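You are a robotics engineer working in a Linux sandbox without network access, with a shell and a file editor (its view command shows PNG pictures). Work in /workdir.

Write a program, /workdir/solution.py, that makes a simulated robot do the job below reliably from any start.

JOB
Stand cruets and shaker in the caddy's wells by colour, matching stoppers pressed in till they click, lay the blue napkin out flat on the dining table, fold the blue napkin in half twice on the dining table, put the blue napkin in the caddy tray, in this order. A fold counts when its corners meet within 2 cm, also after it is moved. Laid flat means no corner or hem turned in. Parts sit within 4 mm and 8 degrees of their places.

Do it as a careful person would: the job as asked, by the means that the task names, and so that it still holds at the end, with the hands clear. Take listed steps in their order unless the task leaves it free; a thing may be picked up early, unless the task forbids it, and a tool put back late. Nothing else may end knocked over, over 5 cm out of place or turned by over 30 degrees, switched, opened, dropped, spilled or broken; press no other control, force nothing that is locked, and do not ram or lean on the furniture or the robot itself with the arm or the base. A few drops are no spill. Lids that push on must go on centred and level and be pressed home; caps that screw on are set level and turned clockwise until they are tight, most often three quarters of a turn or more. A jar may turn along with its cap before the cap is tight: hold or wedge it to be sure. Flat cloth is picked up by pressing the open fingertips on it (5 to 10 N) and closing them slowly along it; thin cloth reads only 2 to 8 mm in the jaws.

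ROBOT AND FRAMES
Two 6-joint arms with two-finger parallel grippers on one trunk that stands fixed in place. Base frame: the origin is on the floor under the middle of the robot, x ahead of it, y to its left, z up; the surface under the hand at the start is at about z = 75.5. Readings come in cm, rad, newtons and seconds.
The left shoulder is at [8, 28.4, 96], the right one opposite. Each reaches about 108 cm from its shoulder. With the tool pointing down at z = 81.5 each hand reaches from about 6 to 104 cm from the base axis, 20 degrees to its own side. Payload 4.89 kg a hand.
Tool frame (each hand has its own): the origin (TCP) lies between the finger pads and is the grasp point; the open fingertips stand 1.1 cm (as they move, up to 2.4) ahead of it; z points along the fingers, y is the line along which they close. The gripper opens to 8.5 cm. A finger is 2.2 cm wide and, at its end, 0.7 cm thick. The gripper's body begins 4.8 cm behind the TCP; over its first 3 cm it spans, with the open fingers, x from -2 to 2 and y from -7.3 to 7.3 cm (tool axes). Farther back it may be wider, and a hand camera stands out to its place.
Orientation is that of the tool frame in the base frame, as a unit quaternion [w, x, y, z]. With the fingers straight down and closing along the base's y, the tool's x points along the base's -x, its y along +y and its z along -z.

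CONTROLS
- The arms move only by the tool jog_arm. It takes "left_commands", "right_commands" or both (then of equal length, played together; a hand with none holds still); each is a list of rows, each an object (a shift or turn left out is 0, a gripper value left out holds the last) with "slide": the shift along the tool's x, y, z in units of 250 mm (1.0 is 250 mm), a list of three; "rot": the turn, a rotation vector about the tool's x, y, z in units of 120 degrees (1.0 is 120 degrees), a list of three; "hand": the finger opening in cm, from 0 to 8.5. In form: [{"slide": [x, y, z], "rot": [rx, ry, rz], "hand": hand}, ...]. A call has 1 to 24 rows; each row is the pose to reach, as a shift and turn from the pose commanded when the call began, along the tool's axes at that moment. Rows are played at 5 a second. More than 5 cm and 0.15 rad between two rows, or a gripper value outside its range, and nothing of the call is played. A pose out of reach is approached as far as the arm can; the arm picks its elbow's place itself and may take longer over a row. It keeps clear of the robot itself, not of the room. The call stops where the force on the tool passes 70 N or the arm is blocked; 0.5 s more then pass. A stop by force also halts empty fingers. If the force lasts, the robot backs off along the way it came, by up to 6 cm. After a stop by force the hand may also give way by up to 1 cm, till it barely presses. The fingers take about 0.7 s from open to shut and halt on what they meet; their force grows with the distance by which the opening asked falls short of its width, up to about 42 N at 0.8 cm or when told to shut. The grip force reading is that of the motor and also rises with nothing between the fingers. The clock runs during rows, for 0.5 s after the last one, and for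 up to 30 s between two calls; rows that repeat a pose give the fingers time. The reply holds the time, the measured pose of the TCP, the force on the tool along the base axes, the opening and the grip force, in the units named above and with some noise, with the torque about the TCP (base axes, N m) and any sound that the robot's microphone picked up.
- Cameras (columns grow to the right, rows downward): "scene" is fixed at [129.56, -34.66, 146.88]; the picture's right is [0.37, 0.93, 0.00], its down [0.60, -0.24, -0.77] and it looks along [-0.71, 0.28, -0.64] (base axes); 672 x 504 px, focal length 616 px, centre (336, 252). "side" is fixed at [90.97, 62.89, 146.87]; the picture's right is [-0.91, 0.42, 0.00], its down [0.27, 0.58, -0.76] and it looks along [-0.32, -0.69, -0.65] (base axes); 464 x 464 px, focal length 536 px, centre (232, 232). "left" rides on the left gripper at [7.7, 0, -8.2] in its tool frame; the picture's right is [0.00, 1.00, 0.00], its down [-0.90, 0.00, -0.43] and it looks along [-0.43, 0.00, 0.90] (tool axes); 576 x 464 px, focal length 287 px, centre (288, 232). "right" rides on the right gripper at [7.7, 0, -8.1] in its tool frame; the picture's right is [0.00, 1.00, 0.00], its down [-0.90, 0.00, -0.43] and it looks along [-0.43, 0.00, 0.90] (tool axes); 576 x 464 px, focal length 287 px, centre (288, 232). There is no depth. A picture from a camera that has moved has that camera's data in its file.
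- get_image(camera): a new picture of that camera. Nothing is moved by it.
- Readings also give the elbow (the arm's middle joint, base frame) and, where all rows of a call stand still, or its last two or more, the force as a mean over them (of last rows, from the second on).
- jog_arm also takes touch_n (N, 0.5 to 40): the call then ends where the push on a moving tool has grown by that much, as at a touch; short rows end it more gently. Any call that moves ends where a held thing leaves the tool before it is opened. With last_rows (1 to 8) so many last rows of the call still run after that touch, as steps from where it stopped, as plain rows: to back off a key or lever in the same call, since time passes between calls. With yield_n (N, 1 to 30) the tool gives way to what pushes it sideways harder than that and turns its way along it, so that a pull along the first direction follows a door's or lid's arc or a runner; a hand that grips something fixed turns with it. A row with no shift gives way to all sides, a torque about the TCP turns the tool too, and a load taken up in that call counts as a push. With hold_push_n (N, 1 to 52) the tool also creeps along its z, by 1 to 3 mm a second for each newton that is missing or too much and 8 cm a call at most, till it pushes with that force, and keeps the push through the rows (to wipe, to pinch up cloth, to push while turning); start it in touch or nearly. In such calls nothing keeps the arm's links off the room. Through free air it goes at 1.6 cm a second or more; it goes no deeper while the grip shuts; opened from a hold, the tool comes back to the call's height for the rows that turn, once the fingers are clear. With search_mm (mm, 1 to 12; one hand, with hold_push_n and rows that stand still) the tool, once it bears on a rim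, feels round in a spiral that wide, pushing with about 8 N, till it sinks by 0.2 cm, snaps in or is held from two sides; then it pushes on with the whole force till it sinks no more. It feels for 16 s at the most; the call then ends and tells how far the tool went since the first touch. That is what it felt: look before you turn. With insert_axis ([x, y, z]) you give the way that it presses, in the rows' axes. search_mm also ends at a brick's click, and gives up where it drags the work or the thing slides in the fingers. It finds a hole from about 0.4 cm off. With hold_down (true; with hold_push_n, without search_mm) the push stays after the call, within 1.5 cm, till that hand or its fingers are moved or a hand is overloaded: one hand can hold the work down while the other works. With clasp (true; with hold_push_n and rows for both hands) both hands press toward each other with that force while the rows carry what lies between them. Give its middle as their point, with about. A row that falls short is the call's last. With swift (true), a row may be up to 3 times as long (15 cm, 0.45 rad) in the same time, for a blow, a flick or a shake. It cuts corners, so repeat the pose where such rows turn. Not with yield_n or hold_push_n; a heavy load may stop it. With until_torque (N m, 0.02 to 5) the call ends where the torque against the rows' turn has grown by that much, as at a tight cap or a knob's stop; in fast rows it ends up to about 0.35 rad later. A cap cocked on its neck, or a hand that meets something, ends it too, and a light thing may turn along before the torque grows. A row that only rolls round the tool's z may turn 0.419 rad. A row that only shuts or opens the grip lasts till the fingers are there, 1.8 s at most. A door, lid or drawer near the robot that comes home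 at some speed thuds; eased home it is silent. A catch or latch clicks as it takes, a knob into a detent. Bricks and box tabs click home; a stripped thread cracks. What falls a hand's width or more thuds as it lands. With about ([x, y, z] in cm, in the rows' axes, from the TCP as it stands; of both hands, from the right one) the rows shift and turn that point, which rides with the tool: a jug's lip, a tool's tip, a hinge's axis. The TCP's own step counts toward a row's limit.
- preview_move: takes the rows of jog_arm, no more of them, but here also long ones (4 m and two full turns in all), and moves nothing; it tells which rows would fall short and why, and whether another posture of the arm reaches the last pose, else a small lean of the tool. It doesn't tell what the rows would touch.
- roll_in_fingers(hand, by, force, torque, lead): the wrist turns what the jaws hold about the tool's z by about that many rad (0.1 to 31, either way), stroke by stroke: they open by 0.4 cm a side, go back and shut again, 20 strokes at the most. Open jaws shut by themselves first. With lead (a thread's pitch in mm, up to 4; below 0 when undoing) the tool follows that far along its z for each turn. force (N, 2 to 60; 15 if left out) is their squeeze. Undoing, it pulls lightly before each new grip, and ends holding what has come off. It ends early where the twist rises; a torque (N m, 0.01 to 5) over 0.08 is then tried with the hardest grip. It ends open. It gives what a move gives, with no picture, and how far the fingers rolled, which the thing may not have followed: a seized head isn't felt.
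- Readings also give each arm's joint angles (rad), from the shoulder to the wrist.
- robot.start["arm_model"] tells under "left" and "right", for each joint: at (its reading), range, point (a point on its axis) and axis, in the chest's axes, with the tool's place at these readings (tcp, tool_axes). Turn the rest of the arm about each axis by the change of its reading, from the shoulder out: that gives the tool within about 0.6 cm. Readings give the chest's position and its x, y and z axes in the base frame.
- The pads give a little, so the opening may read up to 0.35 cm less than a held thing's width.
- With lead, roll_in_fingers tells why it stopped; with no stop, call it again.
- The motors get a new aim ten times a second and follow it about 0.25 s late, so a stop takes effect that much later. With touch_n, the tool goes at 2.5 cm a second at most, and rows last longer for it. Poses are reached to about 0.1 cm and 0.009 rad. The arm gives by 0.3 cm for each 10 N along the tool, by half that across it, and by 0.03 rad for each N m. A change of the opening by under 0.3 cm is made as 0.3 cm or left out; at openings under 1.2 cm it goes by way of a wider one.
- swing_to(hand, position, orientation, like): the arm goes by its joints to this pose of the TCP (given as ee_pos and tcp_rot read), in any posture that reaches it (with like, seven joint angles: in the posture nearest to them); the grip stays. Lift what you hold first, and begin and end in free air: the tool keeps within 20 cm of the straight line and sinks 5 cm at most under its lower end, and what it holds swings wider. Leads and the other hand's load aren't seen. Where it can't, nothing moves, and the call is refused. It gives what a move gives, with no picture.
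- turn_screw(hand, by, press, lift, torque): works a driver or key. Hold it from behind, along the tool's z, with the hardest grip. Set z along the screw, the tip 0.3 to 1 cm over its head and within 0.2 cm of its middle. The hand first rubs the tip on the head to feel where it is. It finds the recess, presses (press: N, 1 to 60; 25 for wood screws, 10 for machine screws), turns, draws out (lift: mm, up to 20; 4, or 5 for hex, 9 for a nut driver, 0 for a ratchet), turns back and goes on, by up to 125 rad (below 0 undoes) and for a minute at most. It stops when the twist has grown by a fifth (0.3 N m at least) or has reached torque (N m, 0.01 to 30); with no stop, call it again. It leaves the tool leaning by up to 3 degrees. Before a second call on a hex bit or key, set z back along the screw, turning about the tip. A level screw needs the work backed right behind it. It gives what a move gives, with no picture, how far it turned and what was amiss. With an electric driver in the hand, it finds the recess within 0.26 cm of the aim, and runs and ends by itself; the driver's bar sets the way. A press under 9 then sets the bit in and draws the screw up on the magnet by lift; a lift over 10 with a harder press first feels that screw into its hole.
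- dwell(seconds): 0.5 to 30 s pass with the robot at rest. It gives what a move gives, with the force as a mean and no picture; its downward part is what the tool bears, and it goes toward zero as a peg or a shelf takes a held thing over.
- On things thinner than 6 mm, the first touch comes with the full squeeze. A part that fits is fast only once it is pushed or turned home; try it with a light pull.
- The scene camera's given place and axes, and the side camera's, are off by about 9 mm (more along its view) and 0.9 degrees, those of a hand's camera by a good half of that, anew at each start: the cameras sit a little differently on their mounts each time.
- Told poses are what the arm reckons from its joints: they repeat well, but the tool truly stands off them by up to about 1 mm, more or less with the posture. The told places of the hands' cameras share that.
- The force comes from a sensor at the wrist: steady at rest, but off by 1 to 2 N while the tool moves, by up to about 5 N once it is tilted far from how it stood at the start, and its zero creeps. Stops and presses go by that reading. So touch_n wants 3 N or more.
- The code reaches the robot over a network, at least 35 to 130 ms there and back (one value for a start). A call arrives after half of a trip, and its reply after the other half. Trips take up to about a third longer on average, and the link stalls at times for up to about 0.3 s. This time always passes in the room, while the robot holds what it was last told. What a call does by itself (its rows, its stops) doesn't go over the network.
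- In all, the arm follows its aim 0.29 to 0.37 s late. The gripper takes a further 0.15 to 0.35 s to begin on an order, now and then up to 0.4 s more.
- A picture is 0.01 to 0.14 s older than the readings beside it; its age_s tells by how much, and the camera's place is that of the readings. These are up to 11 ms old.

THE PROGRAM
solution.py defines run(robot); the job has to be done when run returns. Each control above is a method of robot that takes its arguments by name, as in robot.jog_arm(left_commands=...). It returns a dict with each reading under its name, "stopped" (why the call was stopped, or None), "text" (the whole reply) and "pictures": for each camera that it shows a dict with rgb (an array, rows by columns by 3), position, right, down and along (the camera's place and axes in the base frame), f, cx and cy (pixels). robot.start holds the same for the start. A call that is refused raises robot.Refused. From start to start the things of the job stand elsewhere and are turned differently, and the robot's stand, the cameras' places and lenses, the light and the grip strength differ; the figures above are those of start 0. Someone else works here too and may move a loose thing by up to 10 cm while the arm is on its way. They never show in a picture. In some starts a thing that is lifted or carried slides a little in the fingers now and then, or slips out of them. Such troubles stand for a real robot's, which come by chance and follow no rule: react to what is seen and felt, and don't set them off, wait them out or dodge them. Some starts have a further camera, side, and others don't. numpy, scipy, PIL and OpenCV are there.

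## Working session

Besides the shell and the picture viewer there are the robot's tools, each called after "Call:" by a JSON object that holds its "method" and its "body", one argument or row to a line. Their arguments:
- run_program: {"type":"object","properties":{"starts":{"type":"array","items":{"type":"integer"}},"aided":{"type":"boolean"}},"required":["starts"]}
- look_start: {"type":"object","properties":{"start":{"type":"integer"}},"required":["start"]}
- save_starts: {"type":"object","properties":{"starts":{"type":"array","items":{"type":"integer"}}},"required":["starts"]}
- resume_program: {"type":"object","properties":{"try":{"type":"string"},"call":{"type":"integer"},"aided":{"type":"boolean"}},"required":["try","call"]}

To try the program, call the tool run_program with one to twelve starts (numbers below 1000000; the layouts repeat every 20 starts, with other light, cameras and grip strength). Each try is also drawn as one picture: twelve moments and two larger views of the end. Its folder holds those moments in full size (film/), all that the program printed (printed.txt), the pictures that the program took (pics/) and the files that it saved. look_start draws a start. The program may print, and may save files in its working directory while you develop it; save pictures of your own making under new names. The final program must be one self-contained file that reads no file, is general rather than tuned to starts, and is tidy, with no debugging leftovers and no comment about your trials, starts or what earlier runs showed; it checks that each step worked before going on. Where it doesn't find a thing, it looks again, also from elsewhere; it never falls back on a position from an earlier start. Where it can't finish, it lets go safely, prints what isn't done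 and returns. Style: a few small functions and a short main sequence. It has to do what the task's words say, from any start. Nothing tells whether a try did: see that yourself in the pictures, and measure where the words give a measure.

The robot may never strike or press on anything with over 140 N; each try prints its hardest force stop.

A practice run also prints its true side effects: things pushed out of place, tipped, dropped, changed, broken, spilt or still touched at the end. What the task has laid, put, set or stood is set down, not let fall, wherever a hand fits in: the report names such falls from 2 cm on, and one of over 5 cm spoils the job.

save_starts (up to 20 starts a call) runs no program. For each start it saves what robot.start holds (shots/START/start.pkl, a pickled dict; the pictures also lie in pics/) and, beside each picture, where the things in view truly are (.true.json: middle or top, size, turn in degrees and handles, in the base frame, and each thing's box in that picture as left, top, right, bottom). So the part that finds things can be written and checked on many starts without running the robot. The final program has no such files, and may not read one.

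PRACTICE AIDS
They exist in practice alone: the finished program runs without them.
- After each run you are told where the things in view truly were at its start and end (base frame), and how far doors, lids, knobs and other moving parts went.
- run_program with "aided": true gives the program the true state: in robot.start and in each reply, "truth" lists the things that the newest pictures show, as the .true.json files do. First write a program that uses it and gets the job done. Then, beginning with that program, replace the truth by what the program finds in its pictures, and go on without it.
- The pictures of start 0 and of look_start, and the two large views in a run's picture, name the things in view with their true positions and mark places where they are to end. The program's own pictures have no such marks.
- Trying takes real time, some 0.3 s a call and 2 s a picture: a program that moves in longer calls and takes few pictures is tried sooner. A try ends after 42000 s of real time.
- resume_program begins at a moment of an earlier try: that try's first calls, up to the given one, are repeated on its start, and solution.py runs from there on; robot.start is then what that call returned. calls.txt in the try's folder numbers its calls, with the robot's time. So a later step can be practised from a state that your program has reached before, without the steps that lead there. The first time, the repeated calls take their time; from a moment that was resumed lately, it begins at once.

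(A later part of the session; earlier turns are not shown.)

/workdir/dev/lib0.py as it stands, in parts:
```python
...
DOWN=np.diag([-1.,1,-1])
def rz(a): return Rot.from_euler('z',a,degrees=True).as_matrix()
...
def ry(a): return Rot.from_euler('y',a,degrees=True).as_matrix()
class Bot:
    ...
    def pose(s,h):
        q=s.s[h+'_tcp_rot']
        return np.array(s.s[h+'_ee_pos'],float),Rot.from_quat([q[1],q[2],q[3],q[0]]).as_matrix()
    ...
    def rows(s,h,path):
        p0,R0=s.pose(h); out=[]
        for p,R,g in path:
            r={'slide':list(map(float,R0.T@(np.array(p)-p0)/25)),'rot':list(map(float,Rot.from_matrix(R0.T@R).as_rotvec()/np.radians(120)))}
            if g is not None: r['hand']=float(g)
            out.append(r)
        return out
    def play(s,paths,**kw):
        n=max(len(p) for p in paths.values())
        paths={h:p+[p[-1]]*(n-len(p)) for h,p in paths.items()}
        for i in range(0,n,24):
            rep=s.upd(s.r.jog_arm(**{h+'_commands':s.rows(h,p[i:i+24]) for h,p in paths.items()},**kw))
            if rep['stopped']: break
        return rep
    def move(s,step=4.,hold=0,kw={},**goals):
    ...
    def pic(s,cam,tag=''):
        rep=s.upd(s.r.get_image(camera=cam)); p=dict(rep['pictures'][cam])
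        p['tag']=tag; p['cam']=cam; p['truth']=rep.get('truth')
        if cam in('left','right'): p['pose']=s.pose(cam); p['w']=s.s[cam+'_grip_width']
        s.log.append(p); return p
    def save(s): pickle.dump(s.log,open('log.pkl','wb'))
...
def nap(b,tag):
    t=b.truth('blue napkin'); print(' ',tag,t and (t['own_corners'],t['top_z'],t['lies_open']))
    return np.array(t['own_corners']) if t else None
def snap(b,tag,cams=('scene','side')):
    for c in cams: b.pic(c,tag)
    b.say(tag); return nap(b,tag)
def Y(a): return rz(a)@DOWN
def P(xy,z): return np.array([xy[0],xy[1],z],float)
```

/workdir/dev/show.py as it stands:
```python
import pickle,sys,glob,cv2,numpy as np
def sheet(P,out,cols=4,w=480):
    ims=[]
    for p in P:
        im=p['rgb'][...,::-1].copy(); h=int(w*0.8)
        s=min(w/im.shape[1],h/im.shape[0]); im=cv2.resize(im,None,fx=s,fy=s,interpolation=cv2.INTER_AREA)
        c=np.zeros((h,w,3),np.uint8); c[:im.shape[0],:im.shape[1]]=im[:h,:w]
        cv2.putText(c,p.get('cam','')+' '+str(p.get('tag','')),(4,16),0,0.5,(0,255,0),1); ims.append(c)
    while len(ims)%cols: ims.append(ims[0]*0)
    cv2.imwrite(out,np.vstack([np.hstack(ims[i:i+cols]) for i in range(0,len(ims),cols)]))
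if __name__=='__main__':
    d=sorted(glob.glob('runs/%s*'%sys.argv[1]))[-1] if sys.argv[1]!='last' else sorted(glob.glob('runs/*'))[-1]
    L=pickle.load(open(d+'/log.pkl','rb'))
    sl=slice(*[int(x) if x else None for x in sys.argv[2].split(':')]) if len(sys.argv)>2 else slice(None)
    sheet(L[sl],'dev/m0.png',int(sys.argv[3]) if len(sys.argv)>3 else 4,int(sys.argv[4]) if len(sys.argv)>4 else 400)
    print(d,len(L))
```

View /workdir/dev/m0.png

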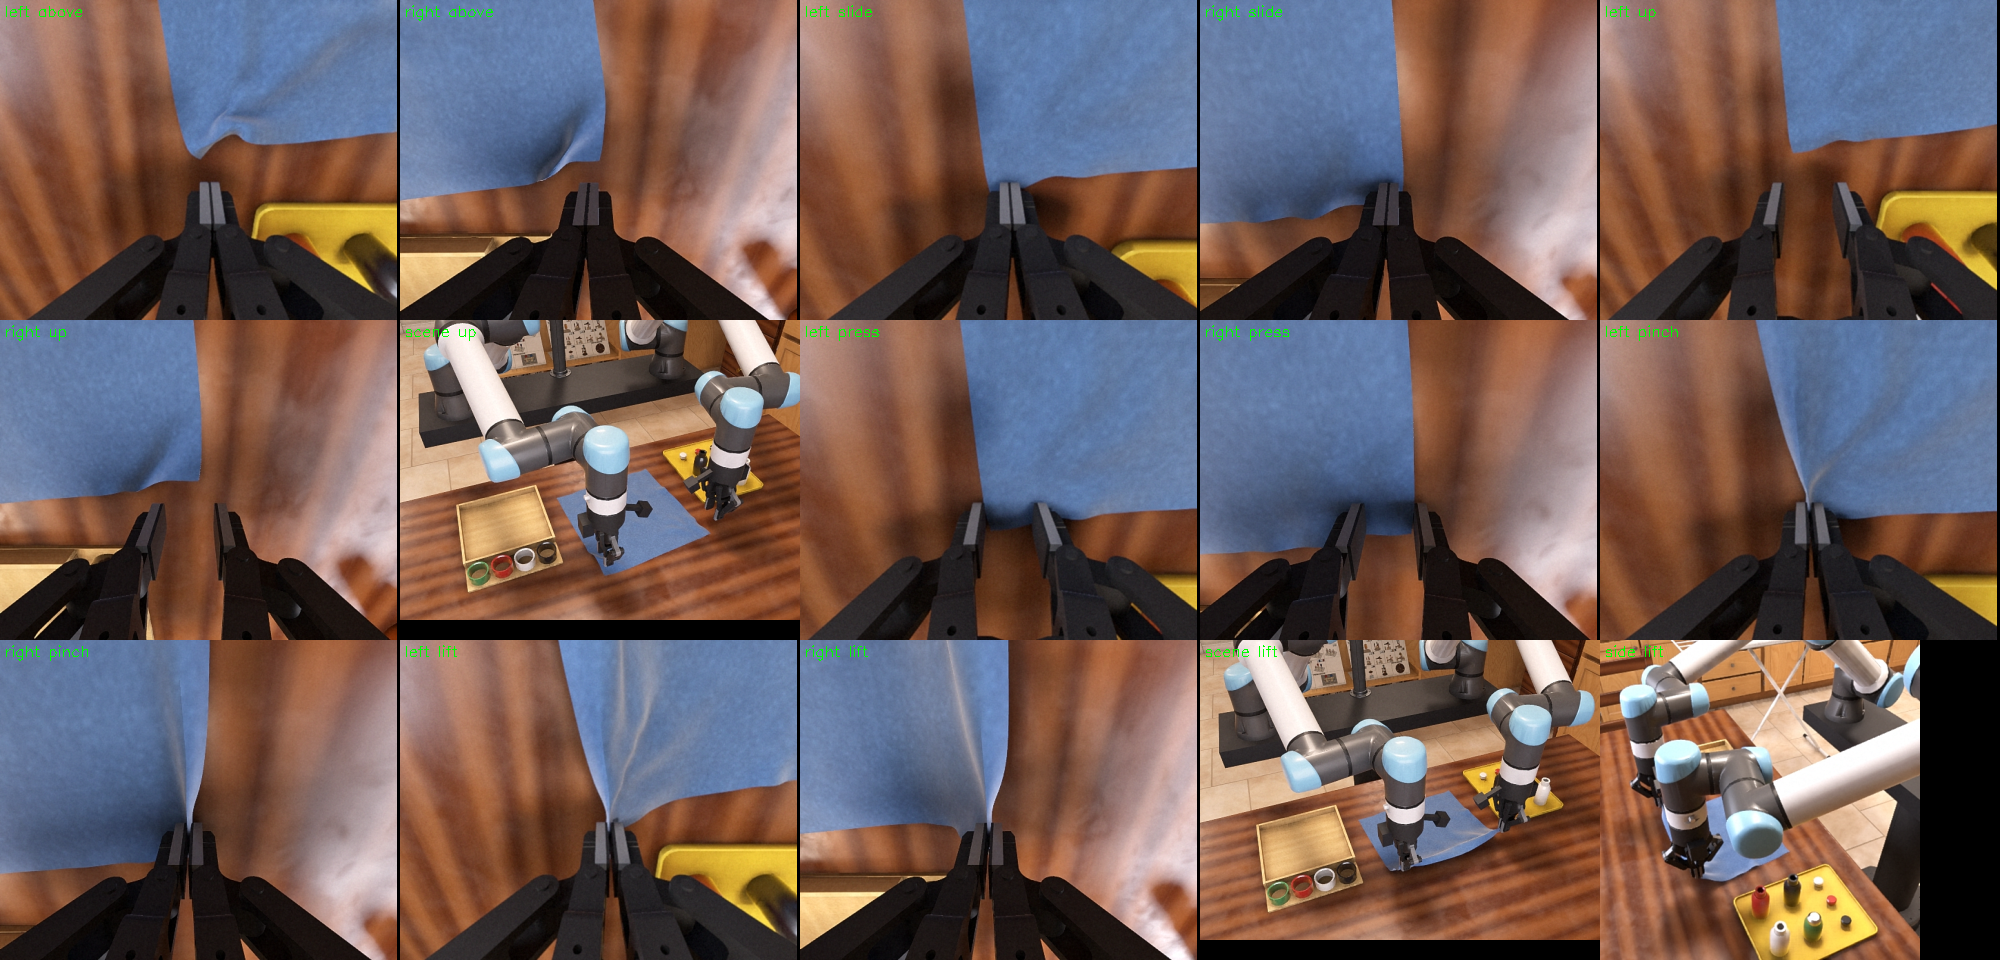

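```bash
cd /workdir; cat > dev/e6.py <<'E'
def run(robot):
    b=Bot(robot)
    t0=time.time()
    RR=Y(-90); RL=Y(90)
    K=snap(b,'s',('scene',)); A,B,C,D=K[:,:2]
    pl,_=b.pose('left'); pr,_=b.pose('right')
    u=(A+B-C-D); u/=np.linalg.norm(u); v=np.array([u[1],-u[0]])
    a=A-u*2.0+v*1.3; bb=B-u*2.0-v*1.3
    print(a,bb)
    for f,z in ((0.25,87),(0.5,88.5),(0.75,85),(1,78.8)):
        b.move(right=(P(pr[:2]+(a-pr[:2])*f,z),RR),left=(P(pl[:2]+(bb-pl[:2])*f,z),RL),step=1.5); snap(b,'f%s'%f,('right',))
    snap(b,'down',('left','scene','side'))
    b.move(right=(None,None,6),left=(None,None,6),hold=1); snap(b,'open',('left','right'))
    b.move(right=(P(a,86),RR),left=(P(bb,86),RL),step=1.5); snap(b,'up',('left','right'))
    b.move(right=([66,-8,100],DOWN,8.5),left=([66,25,105],DOWN,8.5),step=4); snap(b,'away',('scene','side','right'))
    print(time.time()-t0)
    b.save()
E
cat dev/lib0.py dev/e6.py > solution.py; cat runs/006*/calls.txt | tail -1
```

```text
98 130.0 s get_image
```

Call:
{"method": "resume_program", "body": {
  "try": "006_start0",
  "call": 98,
  "aided": true
}}

```text
start 0: the program ran to its end; ended at 145 s after 22 calls; force stops 0; side effects: none; picture: runs/007_start0/film.png
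truly, at the start (base frame, cm): table caddy middle [66.0, -36.0, 77.0], turned -90.0 degrees; soy cruet middle [63.3, 21.5, 80.0], turned -90.0 degrees; vinegar cruet middle [70.8, 30.5, 80.0], turned -90.0 degrees; chili cruet middle [70.8, 21.5, 80.0], turned -90.0 degrees; sesame shaker middle [63.3, 30.5, 79.2], turned -90.0 degrees; black stopper middle [55.8, 31.6, 77.0], turned -90.0 degrees; white stopper middle [55.8, 20.6, 77.0], turned -90.0 degrees; red stopper middle [55.8, 26.1, 77.0], turned -90.0 degrees; blue napkin middle [66.5, -2.9, 77.4], its own corners [[57.6, -9.1, 75.7], [60.0, -0.1, 75.6], [64.3, 11.3, 77.3], [77.2, -8.7, 75.6]], 33% lying open; dining table top [85.0, -5.0, 75.5], turned 90.0 degrees; caddy tray top [62.9, -36.0, 76.1], turned -90.0 degrees; yellow drying tray middle [62.8, 26.0, 76.0], turned -90.0 degrees
truly, at the end (base frame, cm): table caddy middle [66.0, -36.0, 77.0], turned -90.0 degrees; soy cruet middle [63.3, 21.5, 80.0], turned -90.0 degrees; vinegar cruet middle [70.8, 30.5, 80.0], turned -90.0 degrees; chili cruet middle [70.8, 21.5, 80.0], turned -90.0 degrees; sesame shaker middle [63.3, 30.5, 79.2], turned -90.0 degrees; black stopper middle [55.8, 31.6, 77.0], turned -90.0 degrees; white stopper middle [55.8, 20.6, 77.0], turned -90.0 degrees; red stopper middle [55.8, 26.1, 77.0], turned -90.0 degrees; blue napkin middle [63.8, -5.6, 75.7], its own corners [[57.5, -20.6, 75.6], [57.0, 8.5, 75.7], [55.8, 8.5, 76.8], [58.5, -20.2, 77.0]], 50% lying open; dining table top [85.0, -5.0, 75.5], turned 90.0 degrees; caddy tray top [62.9, -36.0, 76.1], turned -90.0 degrees; yellow drying tray middle [62.8, 26.0, 76.0], turned -90.0 degrees
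s t=130.0 None left [80.79, 10.53, 83.9] [0.2, 0.2, -0.5] 0.2 9.9 right [82.61, -16.19, 83.75] [-0.2, 0.5, -0.7] 0.25 5.4
  s ([[58.5, -20.5, 75.6], [56.5, 8.4, 75.8], [80.8, 11.7, 81.4], [82.7, -17.3, 81.4]], 82.7, 0.86)
[ 60.30959399 -18.94585406] [58.65495975  7.37718601]
f0.25 t=131.9 None left [75.28, 9.76, 86.91] [0.4, -0.4, 0.2] 0.2 9.9 right [77.02, -16.86, 86.98] [0.2, 0.4, -0.4] 0.25 5.9
  f0.25 ([[58.5, -20.5, 75.6], [56.5, 8.4, 75.8], [75.3, 10.9, 84.5], [77.1, -18.0, 84.7]], 86.0, 0.68)
f0.5 t=133.5 None left [69.71, 8.89, 88.58] [-0.2, -0.1, -0.4] 0.2 10.0 right [71.45, -17.62, 88.45] [0.1, -0.6, -0.2] 0.25 6.1
  f0.5 ([[58.3, -20.5, 75.6], [56.6, 8.4, 75.8], [69.7, 10.0, 86.1], [71.5, -18.8, 86.2]], 87.5, 0.54)
f0.75 t=135.3 None left [64.19, 8.13, 84.96] [0.7, 0.1, -0.5] 0.2 10.1 right [65.87, -18.24, 85.03] [0.0, -0.1, 0.2] 0.25 6.1
  f0.75 ([[58.3, -20.5, 75.6], [56.6, 8.4, 75.8], [64.2, 9.3, 82.5], [66.0, -19.4, 82.7]], 84.1, 0.49)
f1 t=137.3 None left [58.7, 7.46, 78.79] [0.0, -0.3, 0.6] 0.25 10.6 right [60.34, -18.93, 78.88] [0.5, 0.1, 0.3] 0.25 6.0
  f1 ([[57.5, -20.6, 75.6], [57.1, 8.5, 75.6], [58.7, 8.6, 76.3], [60.4, -20.1, 76.5]], 77.9, 0.48)
down t=137.3 None left [58.7, 7.46, 78.79] [0.0, -0.3, 0.6] 0.25 10.6 right [60.34, -18.93, 78.88] [0.5, 0.1, 0.3] 0.25 6.0
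  down ([[57.5, -20.6, 75.6], [57.1, 8.5, 75.6], [58.7, 8.6, 76.3], [60.4, -20.1, 76.6]], 77.9, 0.48)
open t=139.6 None left [58.65, 7.49, 78.8] [0.1, 0.2, -0.2] 5.99 0.1 right [60.35, -18.93, 78.9] [0.6, 0.1, 0.2] 5.99 0.1
  open ([[57.5, -20.6, 75.6], [57.0, 8.5, 75.7], [55.8, 8.5, 76.8], [58.5, -20.2, 77.0]], 77.1, 0.5)
up t=141.5 None left [58.69, 7.38, 85.99] [0.2, 0.7, -0.3] 5.99 0.1 right [60.3, -18.92, 85.98] [0.1, 0.1, -0.8] 5.99 0.0
  up ([[57.5, -20.6, 75.6], [57.0, 8.5, 75.7], [55.8, 8.5, 76.8], [58.5, -20.2, 77.0]], 77.1, 0.5)
away t=145.0 None left [66.0, 24.95, 104.95] [-0.1, 0.1, -0.6] 8.48 0.0 right [66.0, -8.0, 99.97] [-0.4, -0.3, -0.2] 8.51 0.1
  away ([[57.5, -20.6, 75.6], [57.0, 8.5, 75.7], [55.8, 8.5, 76.8], [58.5, -20.2, 77.0]], 77.1, 0.5)
47.462470054626465
```

```bash
cd /workdir; python3 dev/show.py last : 5 400
```

```text
runs/007_start0 15
```

View /workdir/dev/m0.png

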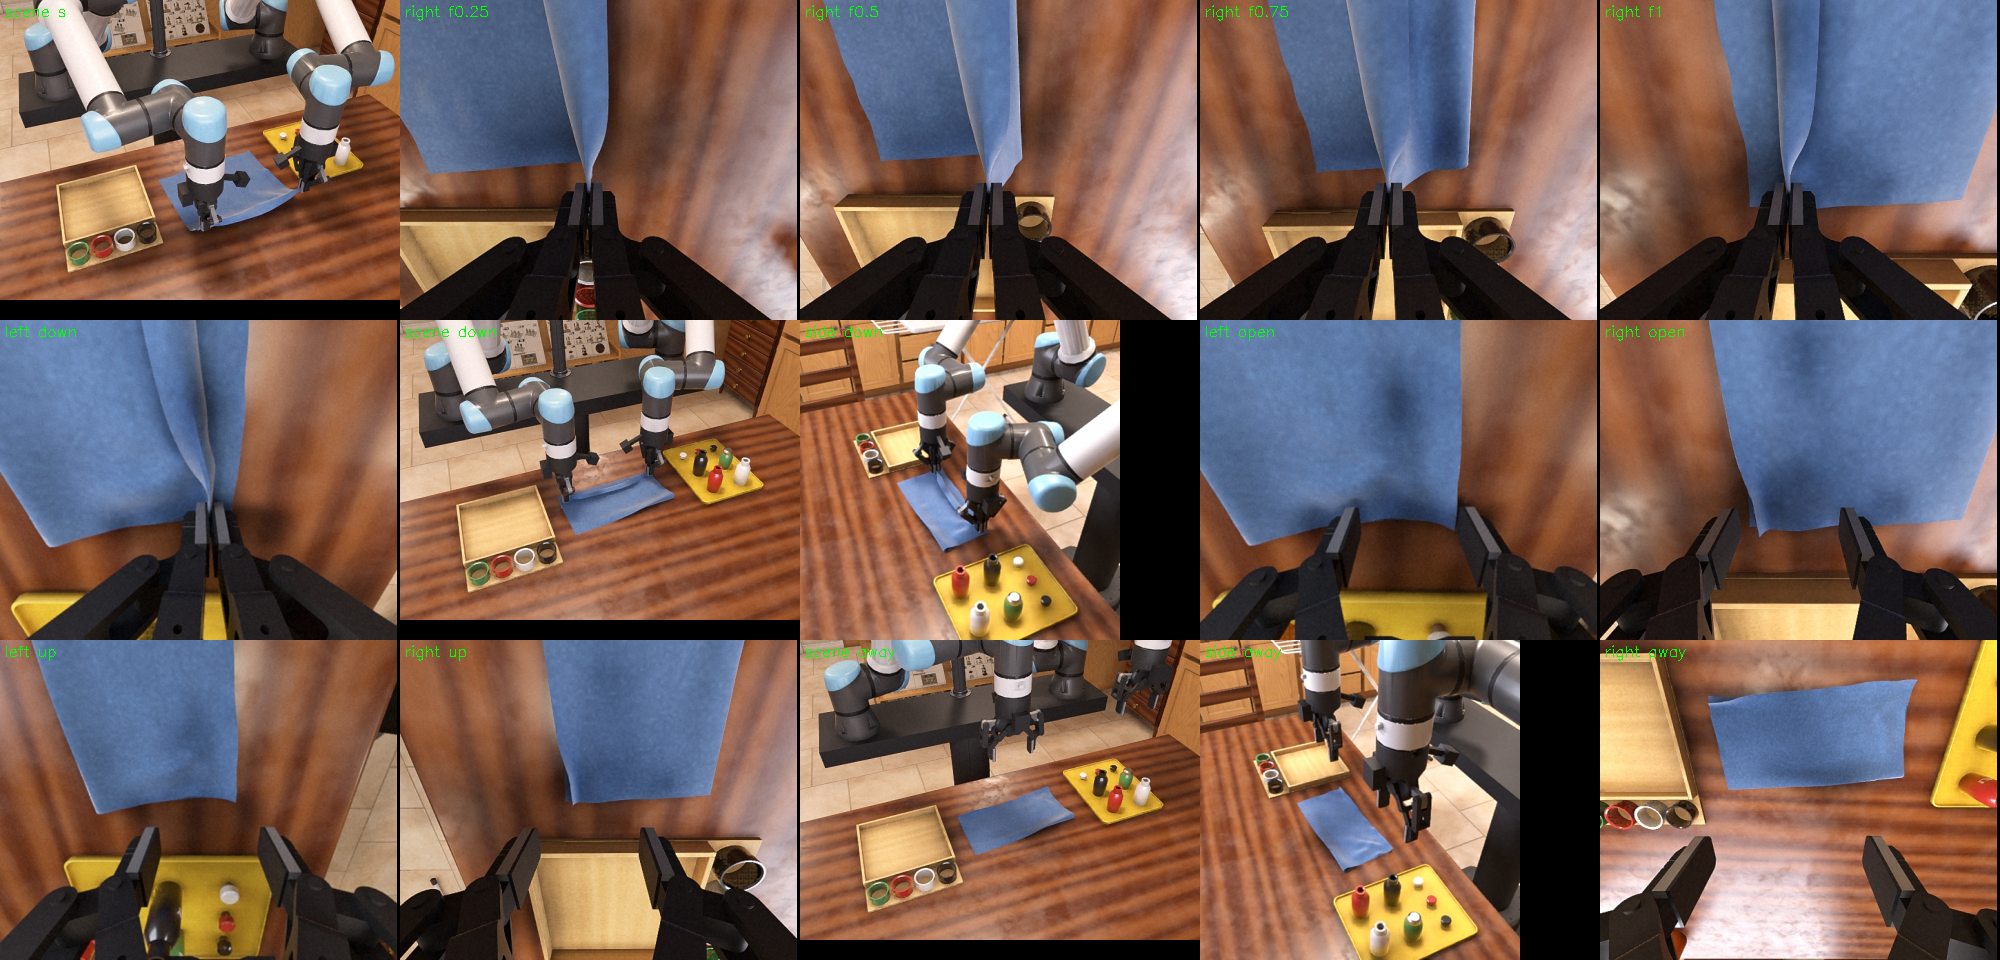

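```bash
cd /workdir; cat > dev/e7.py <<'E'
def run(robot):
    b=Bot(robot)
    t0=time.time()
    K=snap(b,'s',('scene',)); A,B,C,D=K[:,:2]
    v=(B+C-A-D); v/=np.linalg.norm(v); u=np.array([v[1],-v[0]])
    R=Y(np.degrees(np.arctan2(u[1],u[0])))
    g=(B+C)/2+u*7.0-v*1.2+[0,0.2]
    e=(A+D)/2+u*7.0+v*2.3
    b.move(right=([62,-35,105],DOWN,8.5),left=(P(g,88),R,3.2)); snap(b,'above',('left',))
    b.move(left=(P(g,79),R,3.2))
    b.move(left=(P(g,77),R,3.2),step=0.3,kw=dict(touch_n=4)); snap(b,'touch',('left',))
    p,_=b.pose('left')
    b.play({'left':[(p,R,w) for w in (3.2,3.2,0,0)]},hold_push_n=7); snap(b,'pinch',('left',))
    for f,z in ((0.1,83),(0.25,87),(0.5,88.5),(0.75,85),(1,79.0)):
        b.move(left=(P(g+(e-g)*f,z),R),step=1.5); snap(b,'f%s'%f,('scene',))
    snap(b,'down',('left','side'))
    b.move(left=(None,None,6),hold=1); snap(b,'open',('left',))
    b.move(left=(P(e,88),R),step=1.5); snap(b,'up',('left','scene'))
    print(time.time()-t0)
    b.save()
E
cat dev/lib0.py dev/e7.py > solution.py; cat runs/007*/calls.txt | tail -1
```

```text
120 145.3 s get_image
```

Call:
{"method": "resume_program", "body": {
  "try": "007_start0",
  "call": 120,
  "aided": true
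}}

```text
start 0: the program ran to its end; ended at 168 s after 25 calls; force stops 0; side effects: none; picture: runs/008_start0/film.png
truly, at the start (base frame, cm): table caddy middle [66.0, -36.0, 77.0], turned -90.0 degrees; soy cruet middle [63.3, 21.5, 80.0], turned -90.0 degrees; vinegar cruet middle [70.8, 30.5, 80.0], turned -90.0 degrees; chili cruet middle [70.8, 21.5, 80.0], turned -90.0 degrees; sesame shaker middle [63.3, 30.5, 79.2], turned -90.0 degrees; black stopper middle [55.8, 31.6, 77.0], turned -90.0 degrees; white stopper middle [55.8, 20.6, 77.0], turned -90.0 degrees; red stopper middle [55.8, 26.1, 77.0], turned -90.0 degrees; blue napkin middle [66.5, -2.9, 77.4], its own corners [[57.6, -9.1, 75.7], [60.0, -0.1, 75.6], [64.3, 11.3, 77.3], [77.2, -8.7, 75.6]], 33% lying open; dining table top [85.0, -5.0, 75.5], turned 90.0 degrees; caddy tray top [62.9, -36.0, 76.1], turned -90.0 degrees; yellow drying tray middle [62.8, 26.0, 76.0], turned -90.0 degrees
truly, at the end (base frame, cm): table caddy middle [66.0, -36.0, 77.0], turned -90.0 degrees; soy cruet middle [63.3, 21.5, 80.0], turned -90.0 degrees; vinegar cruet middle [70.8, 30.5, 80.0], turned -90.0 degrees; chili cruet middle [70.8, 21.5, 80.0], turned -90.0 degrees; sesame shaker middle [63.3, 30.5, 79.2], turned -90.0 degrees; black stopper middle [55.8, 31.6, 77.0], turned -90.0 degrees; white stopper middle [55.8, 20.6, 77.0], turned -90.0 degrees; red stopper middle [55.8, 26.1, 77.0], turned -90.0 degrees; blue napkin middle [64.6, -10.9, 76.1], its own corners [[58.0, -19.3, 75.6], [67.2, -2.0, 76.0], [64.2, -17.4, 75.9], [59.0, -18.8, 77.2]], 28% lying open; dining table top [85.0, -5.0, 75.5], turned 90.0 degrees; caddy tray top [62.9, -36.0, 76.1], turned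 -90.0 degrees
0 right [62.1, -34.97, 104.91] [-0.1, -0.1, 0.3] 8.51 0.0
  above ([[57.5, -20.6, 75.6], [57.0, 8.5, 75.7], [55.8, 8.5, 76.8], [58.5, -20.2, 77.0]], 77.1, 0.5)
touch t=152.6 None left [63.44, 7.83, 77.94] [-0.3, -0.6, 1.6] 3.19 0.1 right [62.09, -34.98, 104.92] [-0.2, -0.3, -0.1] 8.51 0.0
  touch ([[57.5, -20.6, 75.6], [57.0, 8.5, 75.7], [55.8, 8.5, 76.8], [58.5, -20.2, 77.0]], 77.1, 0.5)
pinch t=154.8 None left [63.47, 7.78, 78.01] [-0.4, -0.7, 7.5] 0.17 41.6 right [62.08, -34.98, 104.92] [-0.1, -0.2, 0.0] 8.51 0.0
  pinch ([[58.0, -19.3, 75.6], [57.0, 9.3, 75.8], [56.3, 8.9, 78.4], [59.0, -18.9, 77.0]], 78.4, 0.48)
f0.1 t=156.5 None left [63.57, 5.44, 82.69] [-0.1, -0.2, 0.1] 0.17 42.1 right [62.1, -34.98, 104.91] [-0.1, -0.5, 0.2] 8.51 0.1
  f0.1 ([[58.0, -19.3, 75.6], [56.7, 9.5, 75.7], [56.8, 2.2, 80.8], [59.0, -18.9, 77.1]], 82.2, 0.47)
f0.25 t=158.1 None left [63.82, 1.46, 87.07] [-0.2, 0.5, 0.1] 0.17 42.1 right [62.1, -34.98, 104.91] [0.2, -0.5, 0.0] 8.51 0.2
  f0.25 ([[58.0, -19.3, 75.6], [58.0, 9.7, 76.4], [60.5, -2.9, 82.2], [58.9, -18.9, 77.1]], 87.0, 0.41)
f0.5 t=159.9 None left [64.12, -4.93, 88.47] [-0.1, -0.2, -0.3] 0.17 41.6 right [62.1, -34.98, 104.91] [0.1, -0.3, -0.2] 8.51 0.1
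  f0.5 ([[58.0, -19.3, 75.6], [65.9, 5.3, 75.6], [64.6, -7.3, 82.6], [58.9, -18.8, 77.1]], 88.2, 0.36)
f0.75 t=161.7 None left [64.49, -11.31, 85.01] [-0.1, 0.4, -0.4] 0.17 42.2 right [62.1, -34.98, 104.91] [0.2, -0.4, -0.2] 8.51 0.0
  f0.75 ([[58.0, -19.3, 75.6], [68.0, 1.2, 75.6], [65.8, -11.9, 79.1], [58.9, -18.8, 77.1]], 84.7, 0.32)
f1 t=163.7 None left [64.91, -17.73, 79.05] [-0.2, -0.1, 0.2] 0.17 41.8 right [62.1, -34.98, 104.91] [-0.2, -0.5, 0.3] 8.51 0.0
  f1 ([[58.0, -19.3, 75.6], [66.9, -3.1, 76.2], [64.8, -17.3, 75.8], [58.9, -18.9, 77.0]], 79.2, 0.26)
down t=163.7 None left [64.91, -17.73, 79.05] [-0.2, -0.1, 0.2] 0.17 41.8 right [62.1, -34.98, 104.91] [-0.2, -0.5, 0.3] 8.51 0.0
  down ([[58.0, -19.3, 75.6], [66.9, -3.1, 76.2], [64.8, -17.3, 75.8], [58.9, -18.9, 77.0]], 79.1, 0.26)
open t=166.1 None left [64.93, -17.69, 78.98] [0.0, -0.3, 0.4] 5.99 0.1 right [62.1, -34.98, 104.91] [-0.3, -0.6, 0.0] 8.51 0.0
  open ([[58.0, -19.3, 75.6], [67.1, -2.0, 75.8], [64.4, -17.2, 76.0], [59.0, -18.8, 77.1]], 79.2, 0.28)
up t=168.3 None left [64.84, -17.73, 88.0] [-0.4, 0.2, -0.7] 5.99 0.0 right [62.1, -34.97, 104.91] [0.1, -0.5, 0.3] 8.51 0.1
  up ([[58.0, -19.3, 75.6], [67.2, -2.0, 76.0], [64.2, -17.4, 75.9], [59.0, -18.8, 77.2]], 78.4, 0.28)
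75.03032493591309
```

```bash
cd /workdir; python3 dev/show.py last : 5 400
```

```text
runs/008_start0 14
```

View /workdir/dev/m0.png

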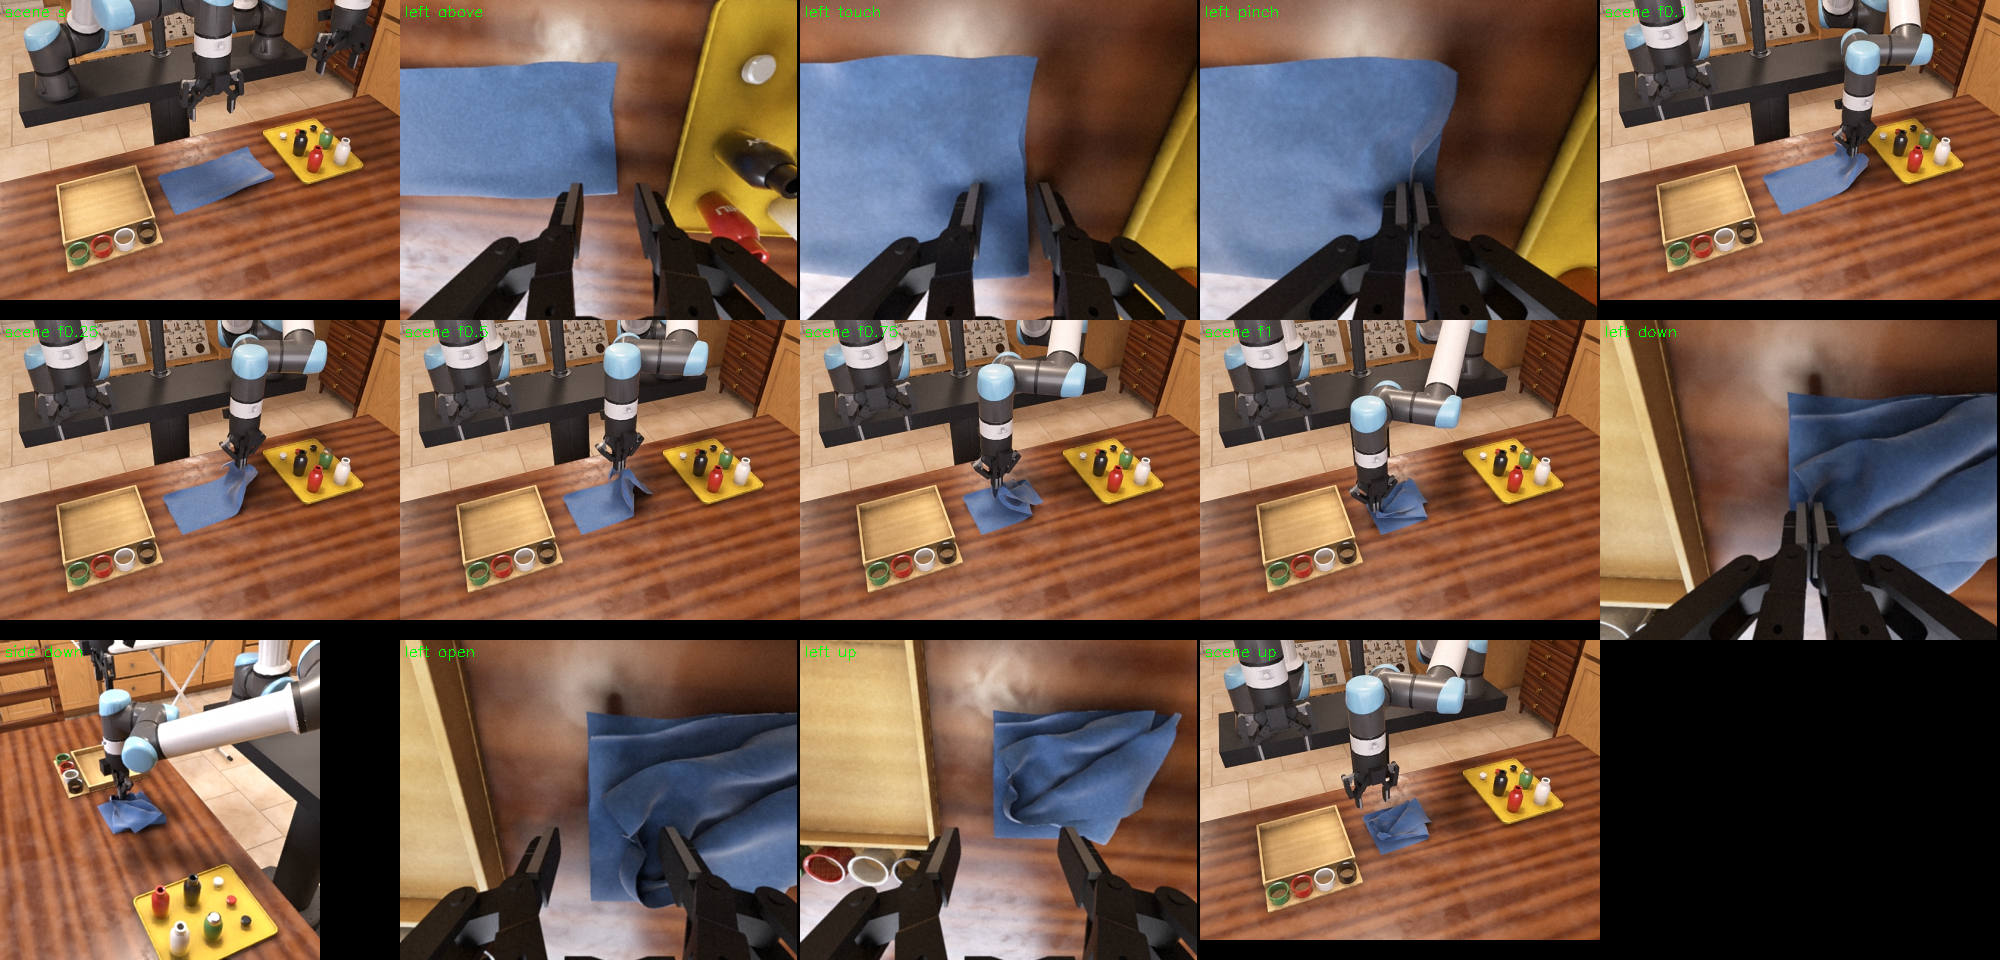

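```bash
cd /workdir; cat > dev/e8.py <<'E'
def lean(yaw,deg,az=0):
    return rz(az)@ry(-deg)@rz(-az)@Y(yaw)
def prev(b,tag,**g):
    r=b.r.preview_move(**{h+'_commands':b.rows(h,[(p,R,None) for p,R in v]) for h,v in g.items()})
    print(tag,'::',r['text'][:400].replace('\n',' | '))
    return r
def run(robot):
    b=Bot(robot)
    b.move(left=([60,20,100],lean(0,70,-90)),right=([66,-8,98],DOWN,0)); b.pic('left'); b.pic('scene')
    b.move(right=([66,-8,98],Y(90),0)); b.pic('left')
    b.move(left=([58,15,95],DOWN,3),right=([71,-15,95],DOWN,3))
    for y in (9,-19):
      for ln in (0,15,22,30):
        for yaw in (0,160):
            r=prev(b,'y %s lean %s yaw %s'%(y,ln,yaw),left=[([54,y+8,92],lean(0,ln)),([59,y,90],lean(0,ln))],right=[([76,y-8,92],Y(yaw)),([71,y,90],Y(yaw))])
    print(r)
    for d in (12,14,16):
        prev(b,'side %s'%d,left=[([60,d/2+3,90],Y(-90)),([60,d/2,90],Y(-90))],right=[([60,-d/2-3,90],Y(90)),([60,-d/2,90],Y(90))])
    b.save()
E
cat dev/lib0.py dev/e8.py > solution.py
```

```text
(no output)
```

Call:
{"method": "run_program", "body": {
  "starts": [0]
}}

```text
start 0: the program ran to its end; ended at 11 s after 25 calls; force stops 0; side effects: none; picture: runs/009_start0/film.png
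truly, at the start (base frame, cm): table caddy middle [66.0, -36.0, 77.0], turned -90.0 degrees; soy cruet middle [63.3, 21.5, 80.0], turned -90.0 degrees; vinegar cruet middle [70.8, 30.5, 80.0], turned -90.0 degrees; chili cruet middle [70.8, 21.5, 80.0], turned -90.0 degrees; sesame shaker middle [63.3, 30.5, 79.2], turned -90.0 degrees; black stopper middle [55.8, 31.6, 77.0], turned -90.0 degrees; white stopper middle [55.8, 20.6, 77.0], turned -90.0 degrees; red stopper middle [55.8, 26.1, 77.0], turned -90.0 degrees; blue napkin middle [66.5, -2.9, 77.4], its own corners [[57.6, -9.1, 75.7], [60.0, -0.1, 75.6], [64.3, 11.3, 77.3], [77.2, -8.7, 75.6]], 33% lying open; dining table top [85.0, -5.0, 75.5], turned 90.0 degrees; caddy tray top [62.9, -36.0, 76.1], turned -90.0 degrees; yellow drying tray middle [62.8, 26.0, 76.0], turned -90.0 degrees
truly, at the end (base frame, cm): table caddy middle [66.0, -36.0, 77.0], turned -90.0 degrees; soy cruet middle [63.3, 21.5, 80.0], turned -90.0 degrees; vinegar cruet middle [70.8, 30.5, 80.0], turned -90.0 degrees; chili cruet middle [70.8, 21.5, 80.0], turned -90.0 degrees; sesame shaker middle [63.3, 30.5, 79.2], turned -90.0 degrees; black stopper middle [55.8, 31.6, 77.0], turned -90.0 degrees; white stopper middle [55.8, 20.6, 77.0], turned -90.0 degrees; red stopper middle [55.8, 26.1, 77.0], turned -90.0 degrees; blue napkin middle [66.5, -2.9, 77.4], its own corners [[57.6, -9.1, 75.7], [60.0, -0.1, 75.6], [64.3, 11.3, 77.3], [77.2, -8.7, 75.6]], 33% lying open; dining table top [85.0, -5.0, 75.5], turned 90.0 degrees; caddy tray top [62.9, -36.0, 76.1], turned -90.0 degrees; yellow drying tray middle [62.8, 26.0, 76.0], turned -90.0 degrees
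er posture of the arm reaches the last pose) | right hand would fall short: row 2 (row 2: the arm would meet the other arm; short by 1.2 cm and 0.0 rad; another posture of the arm reaches the last pose)
y 9 lean 15 yaw 0 :: every row is in reach
y 9 lean 15 yaw 160 :: every row is in reach
y 9 lean 22 yaw 0 :: every row is in reach
y 9 lean 22 yaw 160 :: every row is in reach
y 9 lean 30 yaw 0 :: every row is in reach
y 9 lean 30 yaw 160 :: every row is in reach
y -19 lean 0 yaw 0 :: left hand would fall short: row 2 (row 2: the arm would meet the other arm; short by 3.9 cm and 0.0 rad; no clear posture reaches the last pose from here; it does with the tool turned by [-0.524, 0.0, 0.0] rad about the base axes) | right hand would fall short: row 2 (row 2: the arm would meet the other arm; short by 3.6 cm and 0.0 rad; another posture of the arm reaches the last pose)
y -19 lean 0 yaw 160 :: left hand would fall short: row 2 (row 2: the arm would meet the other arm; short by 3.9 cm and 0.0 rad; no clear posture reaches the last pose from here; it does with the tool turned by [-0.524, 0.0, 0.0] rad about the base axes) | right hand would fall short: row 2 (row 2: the arm would meet the other arm; short by 3.6 cm and 0.0 rad; another posture of the arm reaches the last pose)
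y -19 lean 15 yaw 0 :: left hand would fall short: row 2 (row 2: the arm would meet the other arm; short by 1.8 cm and 0.0 rad; no clear posture reaches the last pose from here; it does with the tool turned by [-0.244, 0.0, -0.07] rad about the base axes) | right hand would fall short: row 2 (row 2: the arm would meet the other arm; short by 1.2 cm and 0.0 rad; another posture of the arm reaches the last pose)
y -19 lean 15 yaw 160 :: left hand would fall short: row 2 (row 2: the arm would meet the other arm; short by 1.8 cm and 0.0 rad; no clear posture reaches the last pose from here; it does with the tool turned by [-0.244, 0.0, -0.07] rad about the base axes) | right hand would fall short: row 2 (row 2: the arm would meet the other arm; short by 1.2 cm and 0.0 rad; another posture of the arm reaches the last pose)
y -19 lean 22 yaw 0 :: every row is in reach
y -19 lean 22 yaw 160 :: every row is in reach
y -19 lean 30 yaw 0 :: every row is in reach
y -19 lean 30 yaw 160 :: every row is in reach
{'stopped': None, 'text': 'every row is in reach', 'every row is in reach': '', 'pictures': {}}
side 12 :: every row is in reach
side 14 :: every row is in reach
side 16 :: every row is in reach
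```

```bash
cd /workdir; cat runs/009*/printed.txt | cut -c1-420; python3 dev/show.py last : 3 640
```

```text
y 9 lean 0 yaw 0 :: left hand would fall short: row 2 (row 2: the arm would meet the other arm; short by 1.4 cm and 0.0 rad; another posture of the arm reaches the last pose) | right hand would fall short: row 2 (row 2: the arm would meet the other arm; short by 1.2 cm and 0.0 rad; another posture of the arm reaches the last pose)
y 9 lean 0 yaw 160 :: left hand would fall short: row 2 (row 2: the arm would meet the other arm; short by 1.4 cm and 0.0 rad; another posture of the arm reaches the last pose) | right hand would fall short: row 2 (row 2: the arm would meet the other arm; short by 1.2 cm and 0.0 rad; another posture of the arm reaches the last pose)
y 9 lean 15 yaw 0 :: every row is in reach
y 9 lean 15 yaw 160 :: every row is in reach
y 9 lean 22 yaw 0 :: every row is in reach
y 9 lean 22 yaw 160 :: every row is in reach
y 9 lean 30 yaw 0 :: every row is in reach
y 9 lean 30 yaw 160 :: every row is in reach
y -19 lean 0 yaw 0 :: left hand would fall short: row 2 (row 2: the arm would meet the other arm; short by 3.9 cm and 0.0 rad; no clear posture reaches the last pose from here; it does with the tool turned by [-0.524, 0.0, 0.0] rad about the base axes) | right hand would fall short: row 2 (row 2: the arm would meet the other arm; short by 3.6 cm and 0.0 rad; another posture of the arm reaches the last pose)
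y -19 lean 0 yaw 160 :: left hand would fall short: row 2 (row 2: the arm would meet the other arm; short by 3.9 cm and 0.0 rad; no clear posture reaches the last pose from here; it does with the tool turned by [-0.524, 0.0, 0.0] rad about the base axes) | right hand would fall short: row 2 (row 2: the arm would meet the other arm; short by 3.6 cm and 0.0 rad; another posture of the arm reaches the last pose)
y -19 lean 15 yaw 0 :: left hand would fall short: row 2 (row 2: the arm would meet the other arm; short by 1.8 cm and 0.0 rad; no clear posture reaches the last pose from here; it does with the tool turned by [-0.244, 0.0, -0.07] rad about the base axes) | right hand would fall short: row 2 (row 2: the arm would meet the other arm; short by 1.2 cm and 0.0 rad; another posture of the arm reaches the last pose)
y -19 lean 15 yaw 160 :: left hand would fall short: row 2 (row 2: the arm would meet the other arm; short by 1.8 cm and 0.0 rad; no clear posture reaches the last pose from here; it does with the tool turned by [-0.244, 0.0, -0.07] rad about the base axes) | right hand would fall short: row 2 (row 2: the arm would meet the other arm; short by 1.2 cm and 0.0 rad; another posture of the arm reaches the last pose)
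y -19 lean 22 yaw 0 :: every row is in reach
y -19 lean 22 yaw 160 :: every row is in reach
y -19 lean 30 yaw 0 :: every row is in reach
y -19 lean 30 yaw 160 :: every row is in reach
{'stopped': None, 'text': 'every row is in reach', 'every row is in reach': '', 'pictures': {}}
side 12 :: every row is in reach
side 14 :: every row is in reach
side 16 :: every row is in reach
runs/009_start0 3
```

View /workdir/dev/m0.png

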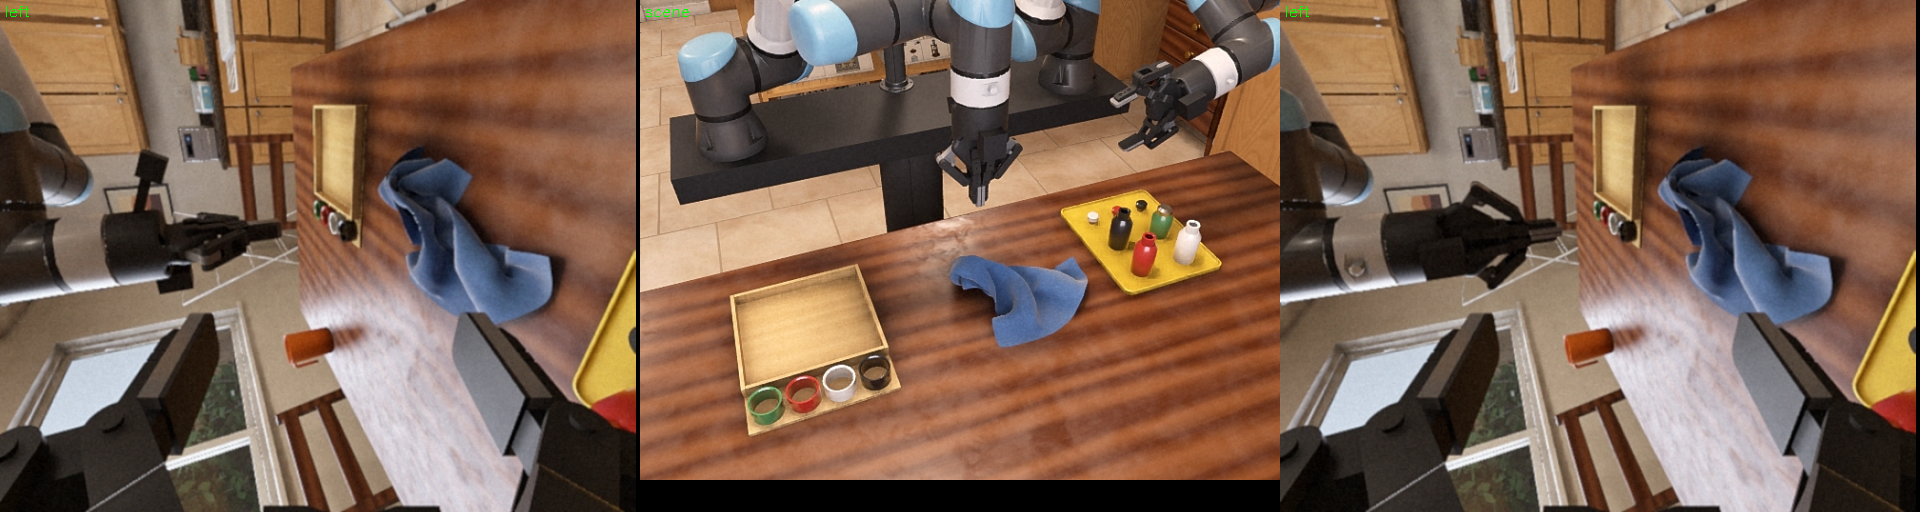

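```bash
cd /workdir; cat >> dev/lib0.py <<'E'
import cv2
def lean(yaw,deg,az=0):
    return rz(az)@ry(-deg)@rz(-az)@Y(yaw)
def ray(p,uv):
    uv=np.atleast_2d(uv).astype(float)
    return p['along']+np.outer((uv[:,0]+.5-p['cx'])/p['f'],p['right'])+np.outer((uv[:,1]+.5-p['cy'])/p['f'],p['down'])
def onz(p,uv,z):
    d=ray(p,uv); return p['position']+d*((z-p['position'][2])/d[:,2])[:,None]
def blue(rgb):
    f=cv2.GaussianBlur(rgb.astype(np.float32),(0,0),1)
    return ((f[...,2]-f[...,0])/(f[...,2]+f[...,0]+20)>0.1).astype(np.uint8)
def outline(p,z=75.7):
    c=max(cv2.findContours(blue(p['rgb']),cv2.RETR_EXTERNAL,cv2.CHAIN_APPROX_NONE)[0],key=cv2.contourArea)[:,0]
    return onz(p,c,z)[:,:2]
def quad(p):
    o=outline(p)
    return np.array([o[np.argmax(o@d)] for d in ([-1,-1],[-1,1],[1,1],[1,-1])])
E
cat > dev/e9.py <<'E'
def run(robot):
    b=Bot(robot)
    t0=time.time()
    Q=quad(b.pic('right')); print(Q); K=nap(b,'s'); A,B,C,D=K[:,:2]
    Q=Q+(A-Q[0]); print(Q)
    v=np.array([-0.02,1.]); u=np.array([1,0.02])
    W=2.6
    gn=np.array([57.0,8.4])+u*1.2-v*(W/2+0.7); gf=Q[2]-u*1.3-v*(W/2+0.7)
    RN=lean(0,28); RF=Y(165)
    b.move(right=(P(gf+[6,-6],92),Y(90),W),left=(P(gn+[-4,6],90),RN,W))
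    b.move(right=(P(gf,84),RF,W),left=(P(gn,84),RN,W)); snap(b,'above',('left','right','scene'))
    b.move(right=(P(gf,79),RF,W),left=(P(gn,79.2),RN,W))
    b.move(left=(P(gn,77),RN,W),step=0.3,kw=dict(touch_n=4))
    b.move(right=(P(gf,77),RF,W),step=0.3,kw=dict(touch_n=4)); snap(b,'touch',('left','right'))
    pl,_=b.pose('left'); pr,_=b.pose('right')
    b.play({'left':[(pl,RN,w) for w in (W,W,0,0)],'right':[(pr,RF,w) for w in (W,W,0,0)]},hold_push_n=7); snap(b,'pinch',('left','right'))
    en=np.array([58.0,-20.4])+u*1.2+v*3.6; ef=Q[3]-u*1.3+v*3.6
    for f,z in ((0.1,82),(0.25,86),(0.5,88),(0.75,85),(1,79.0)):
        b.move(left=(P(gn+(en-gn)*f,z+0.25),RN),right=(P(gf+(ef-gf)*f,z),RF),step=1.5); snap(b,'f%s'%f,('scene',))
    snap(b,'down',('left','right'))
    b.move(left=(None,None,7),right=(None,None,7),hold=1); snap(b,'open',('left','right'))
    b.move(left=(P(en+[-3,3],88),RN),right=(P(ef,88),RF),step=1.5); snap(b,'up',('left','scene'))
    print(time.time()-t0)
    b.save()
E
cat dev/lib0.py dev/e9.py > solution.py
```

```text
(no output)
```

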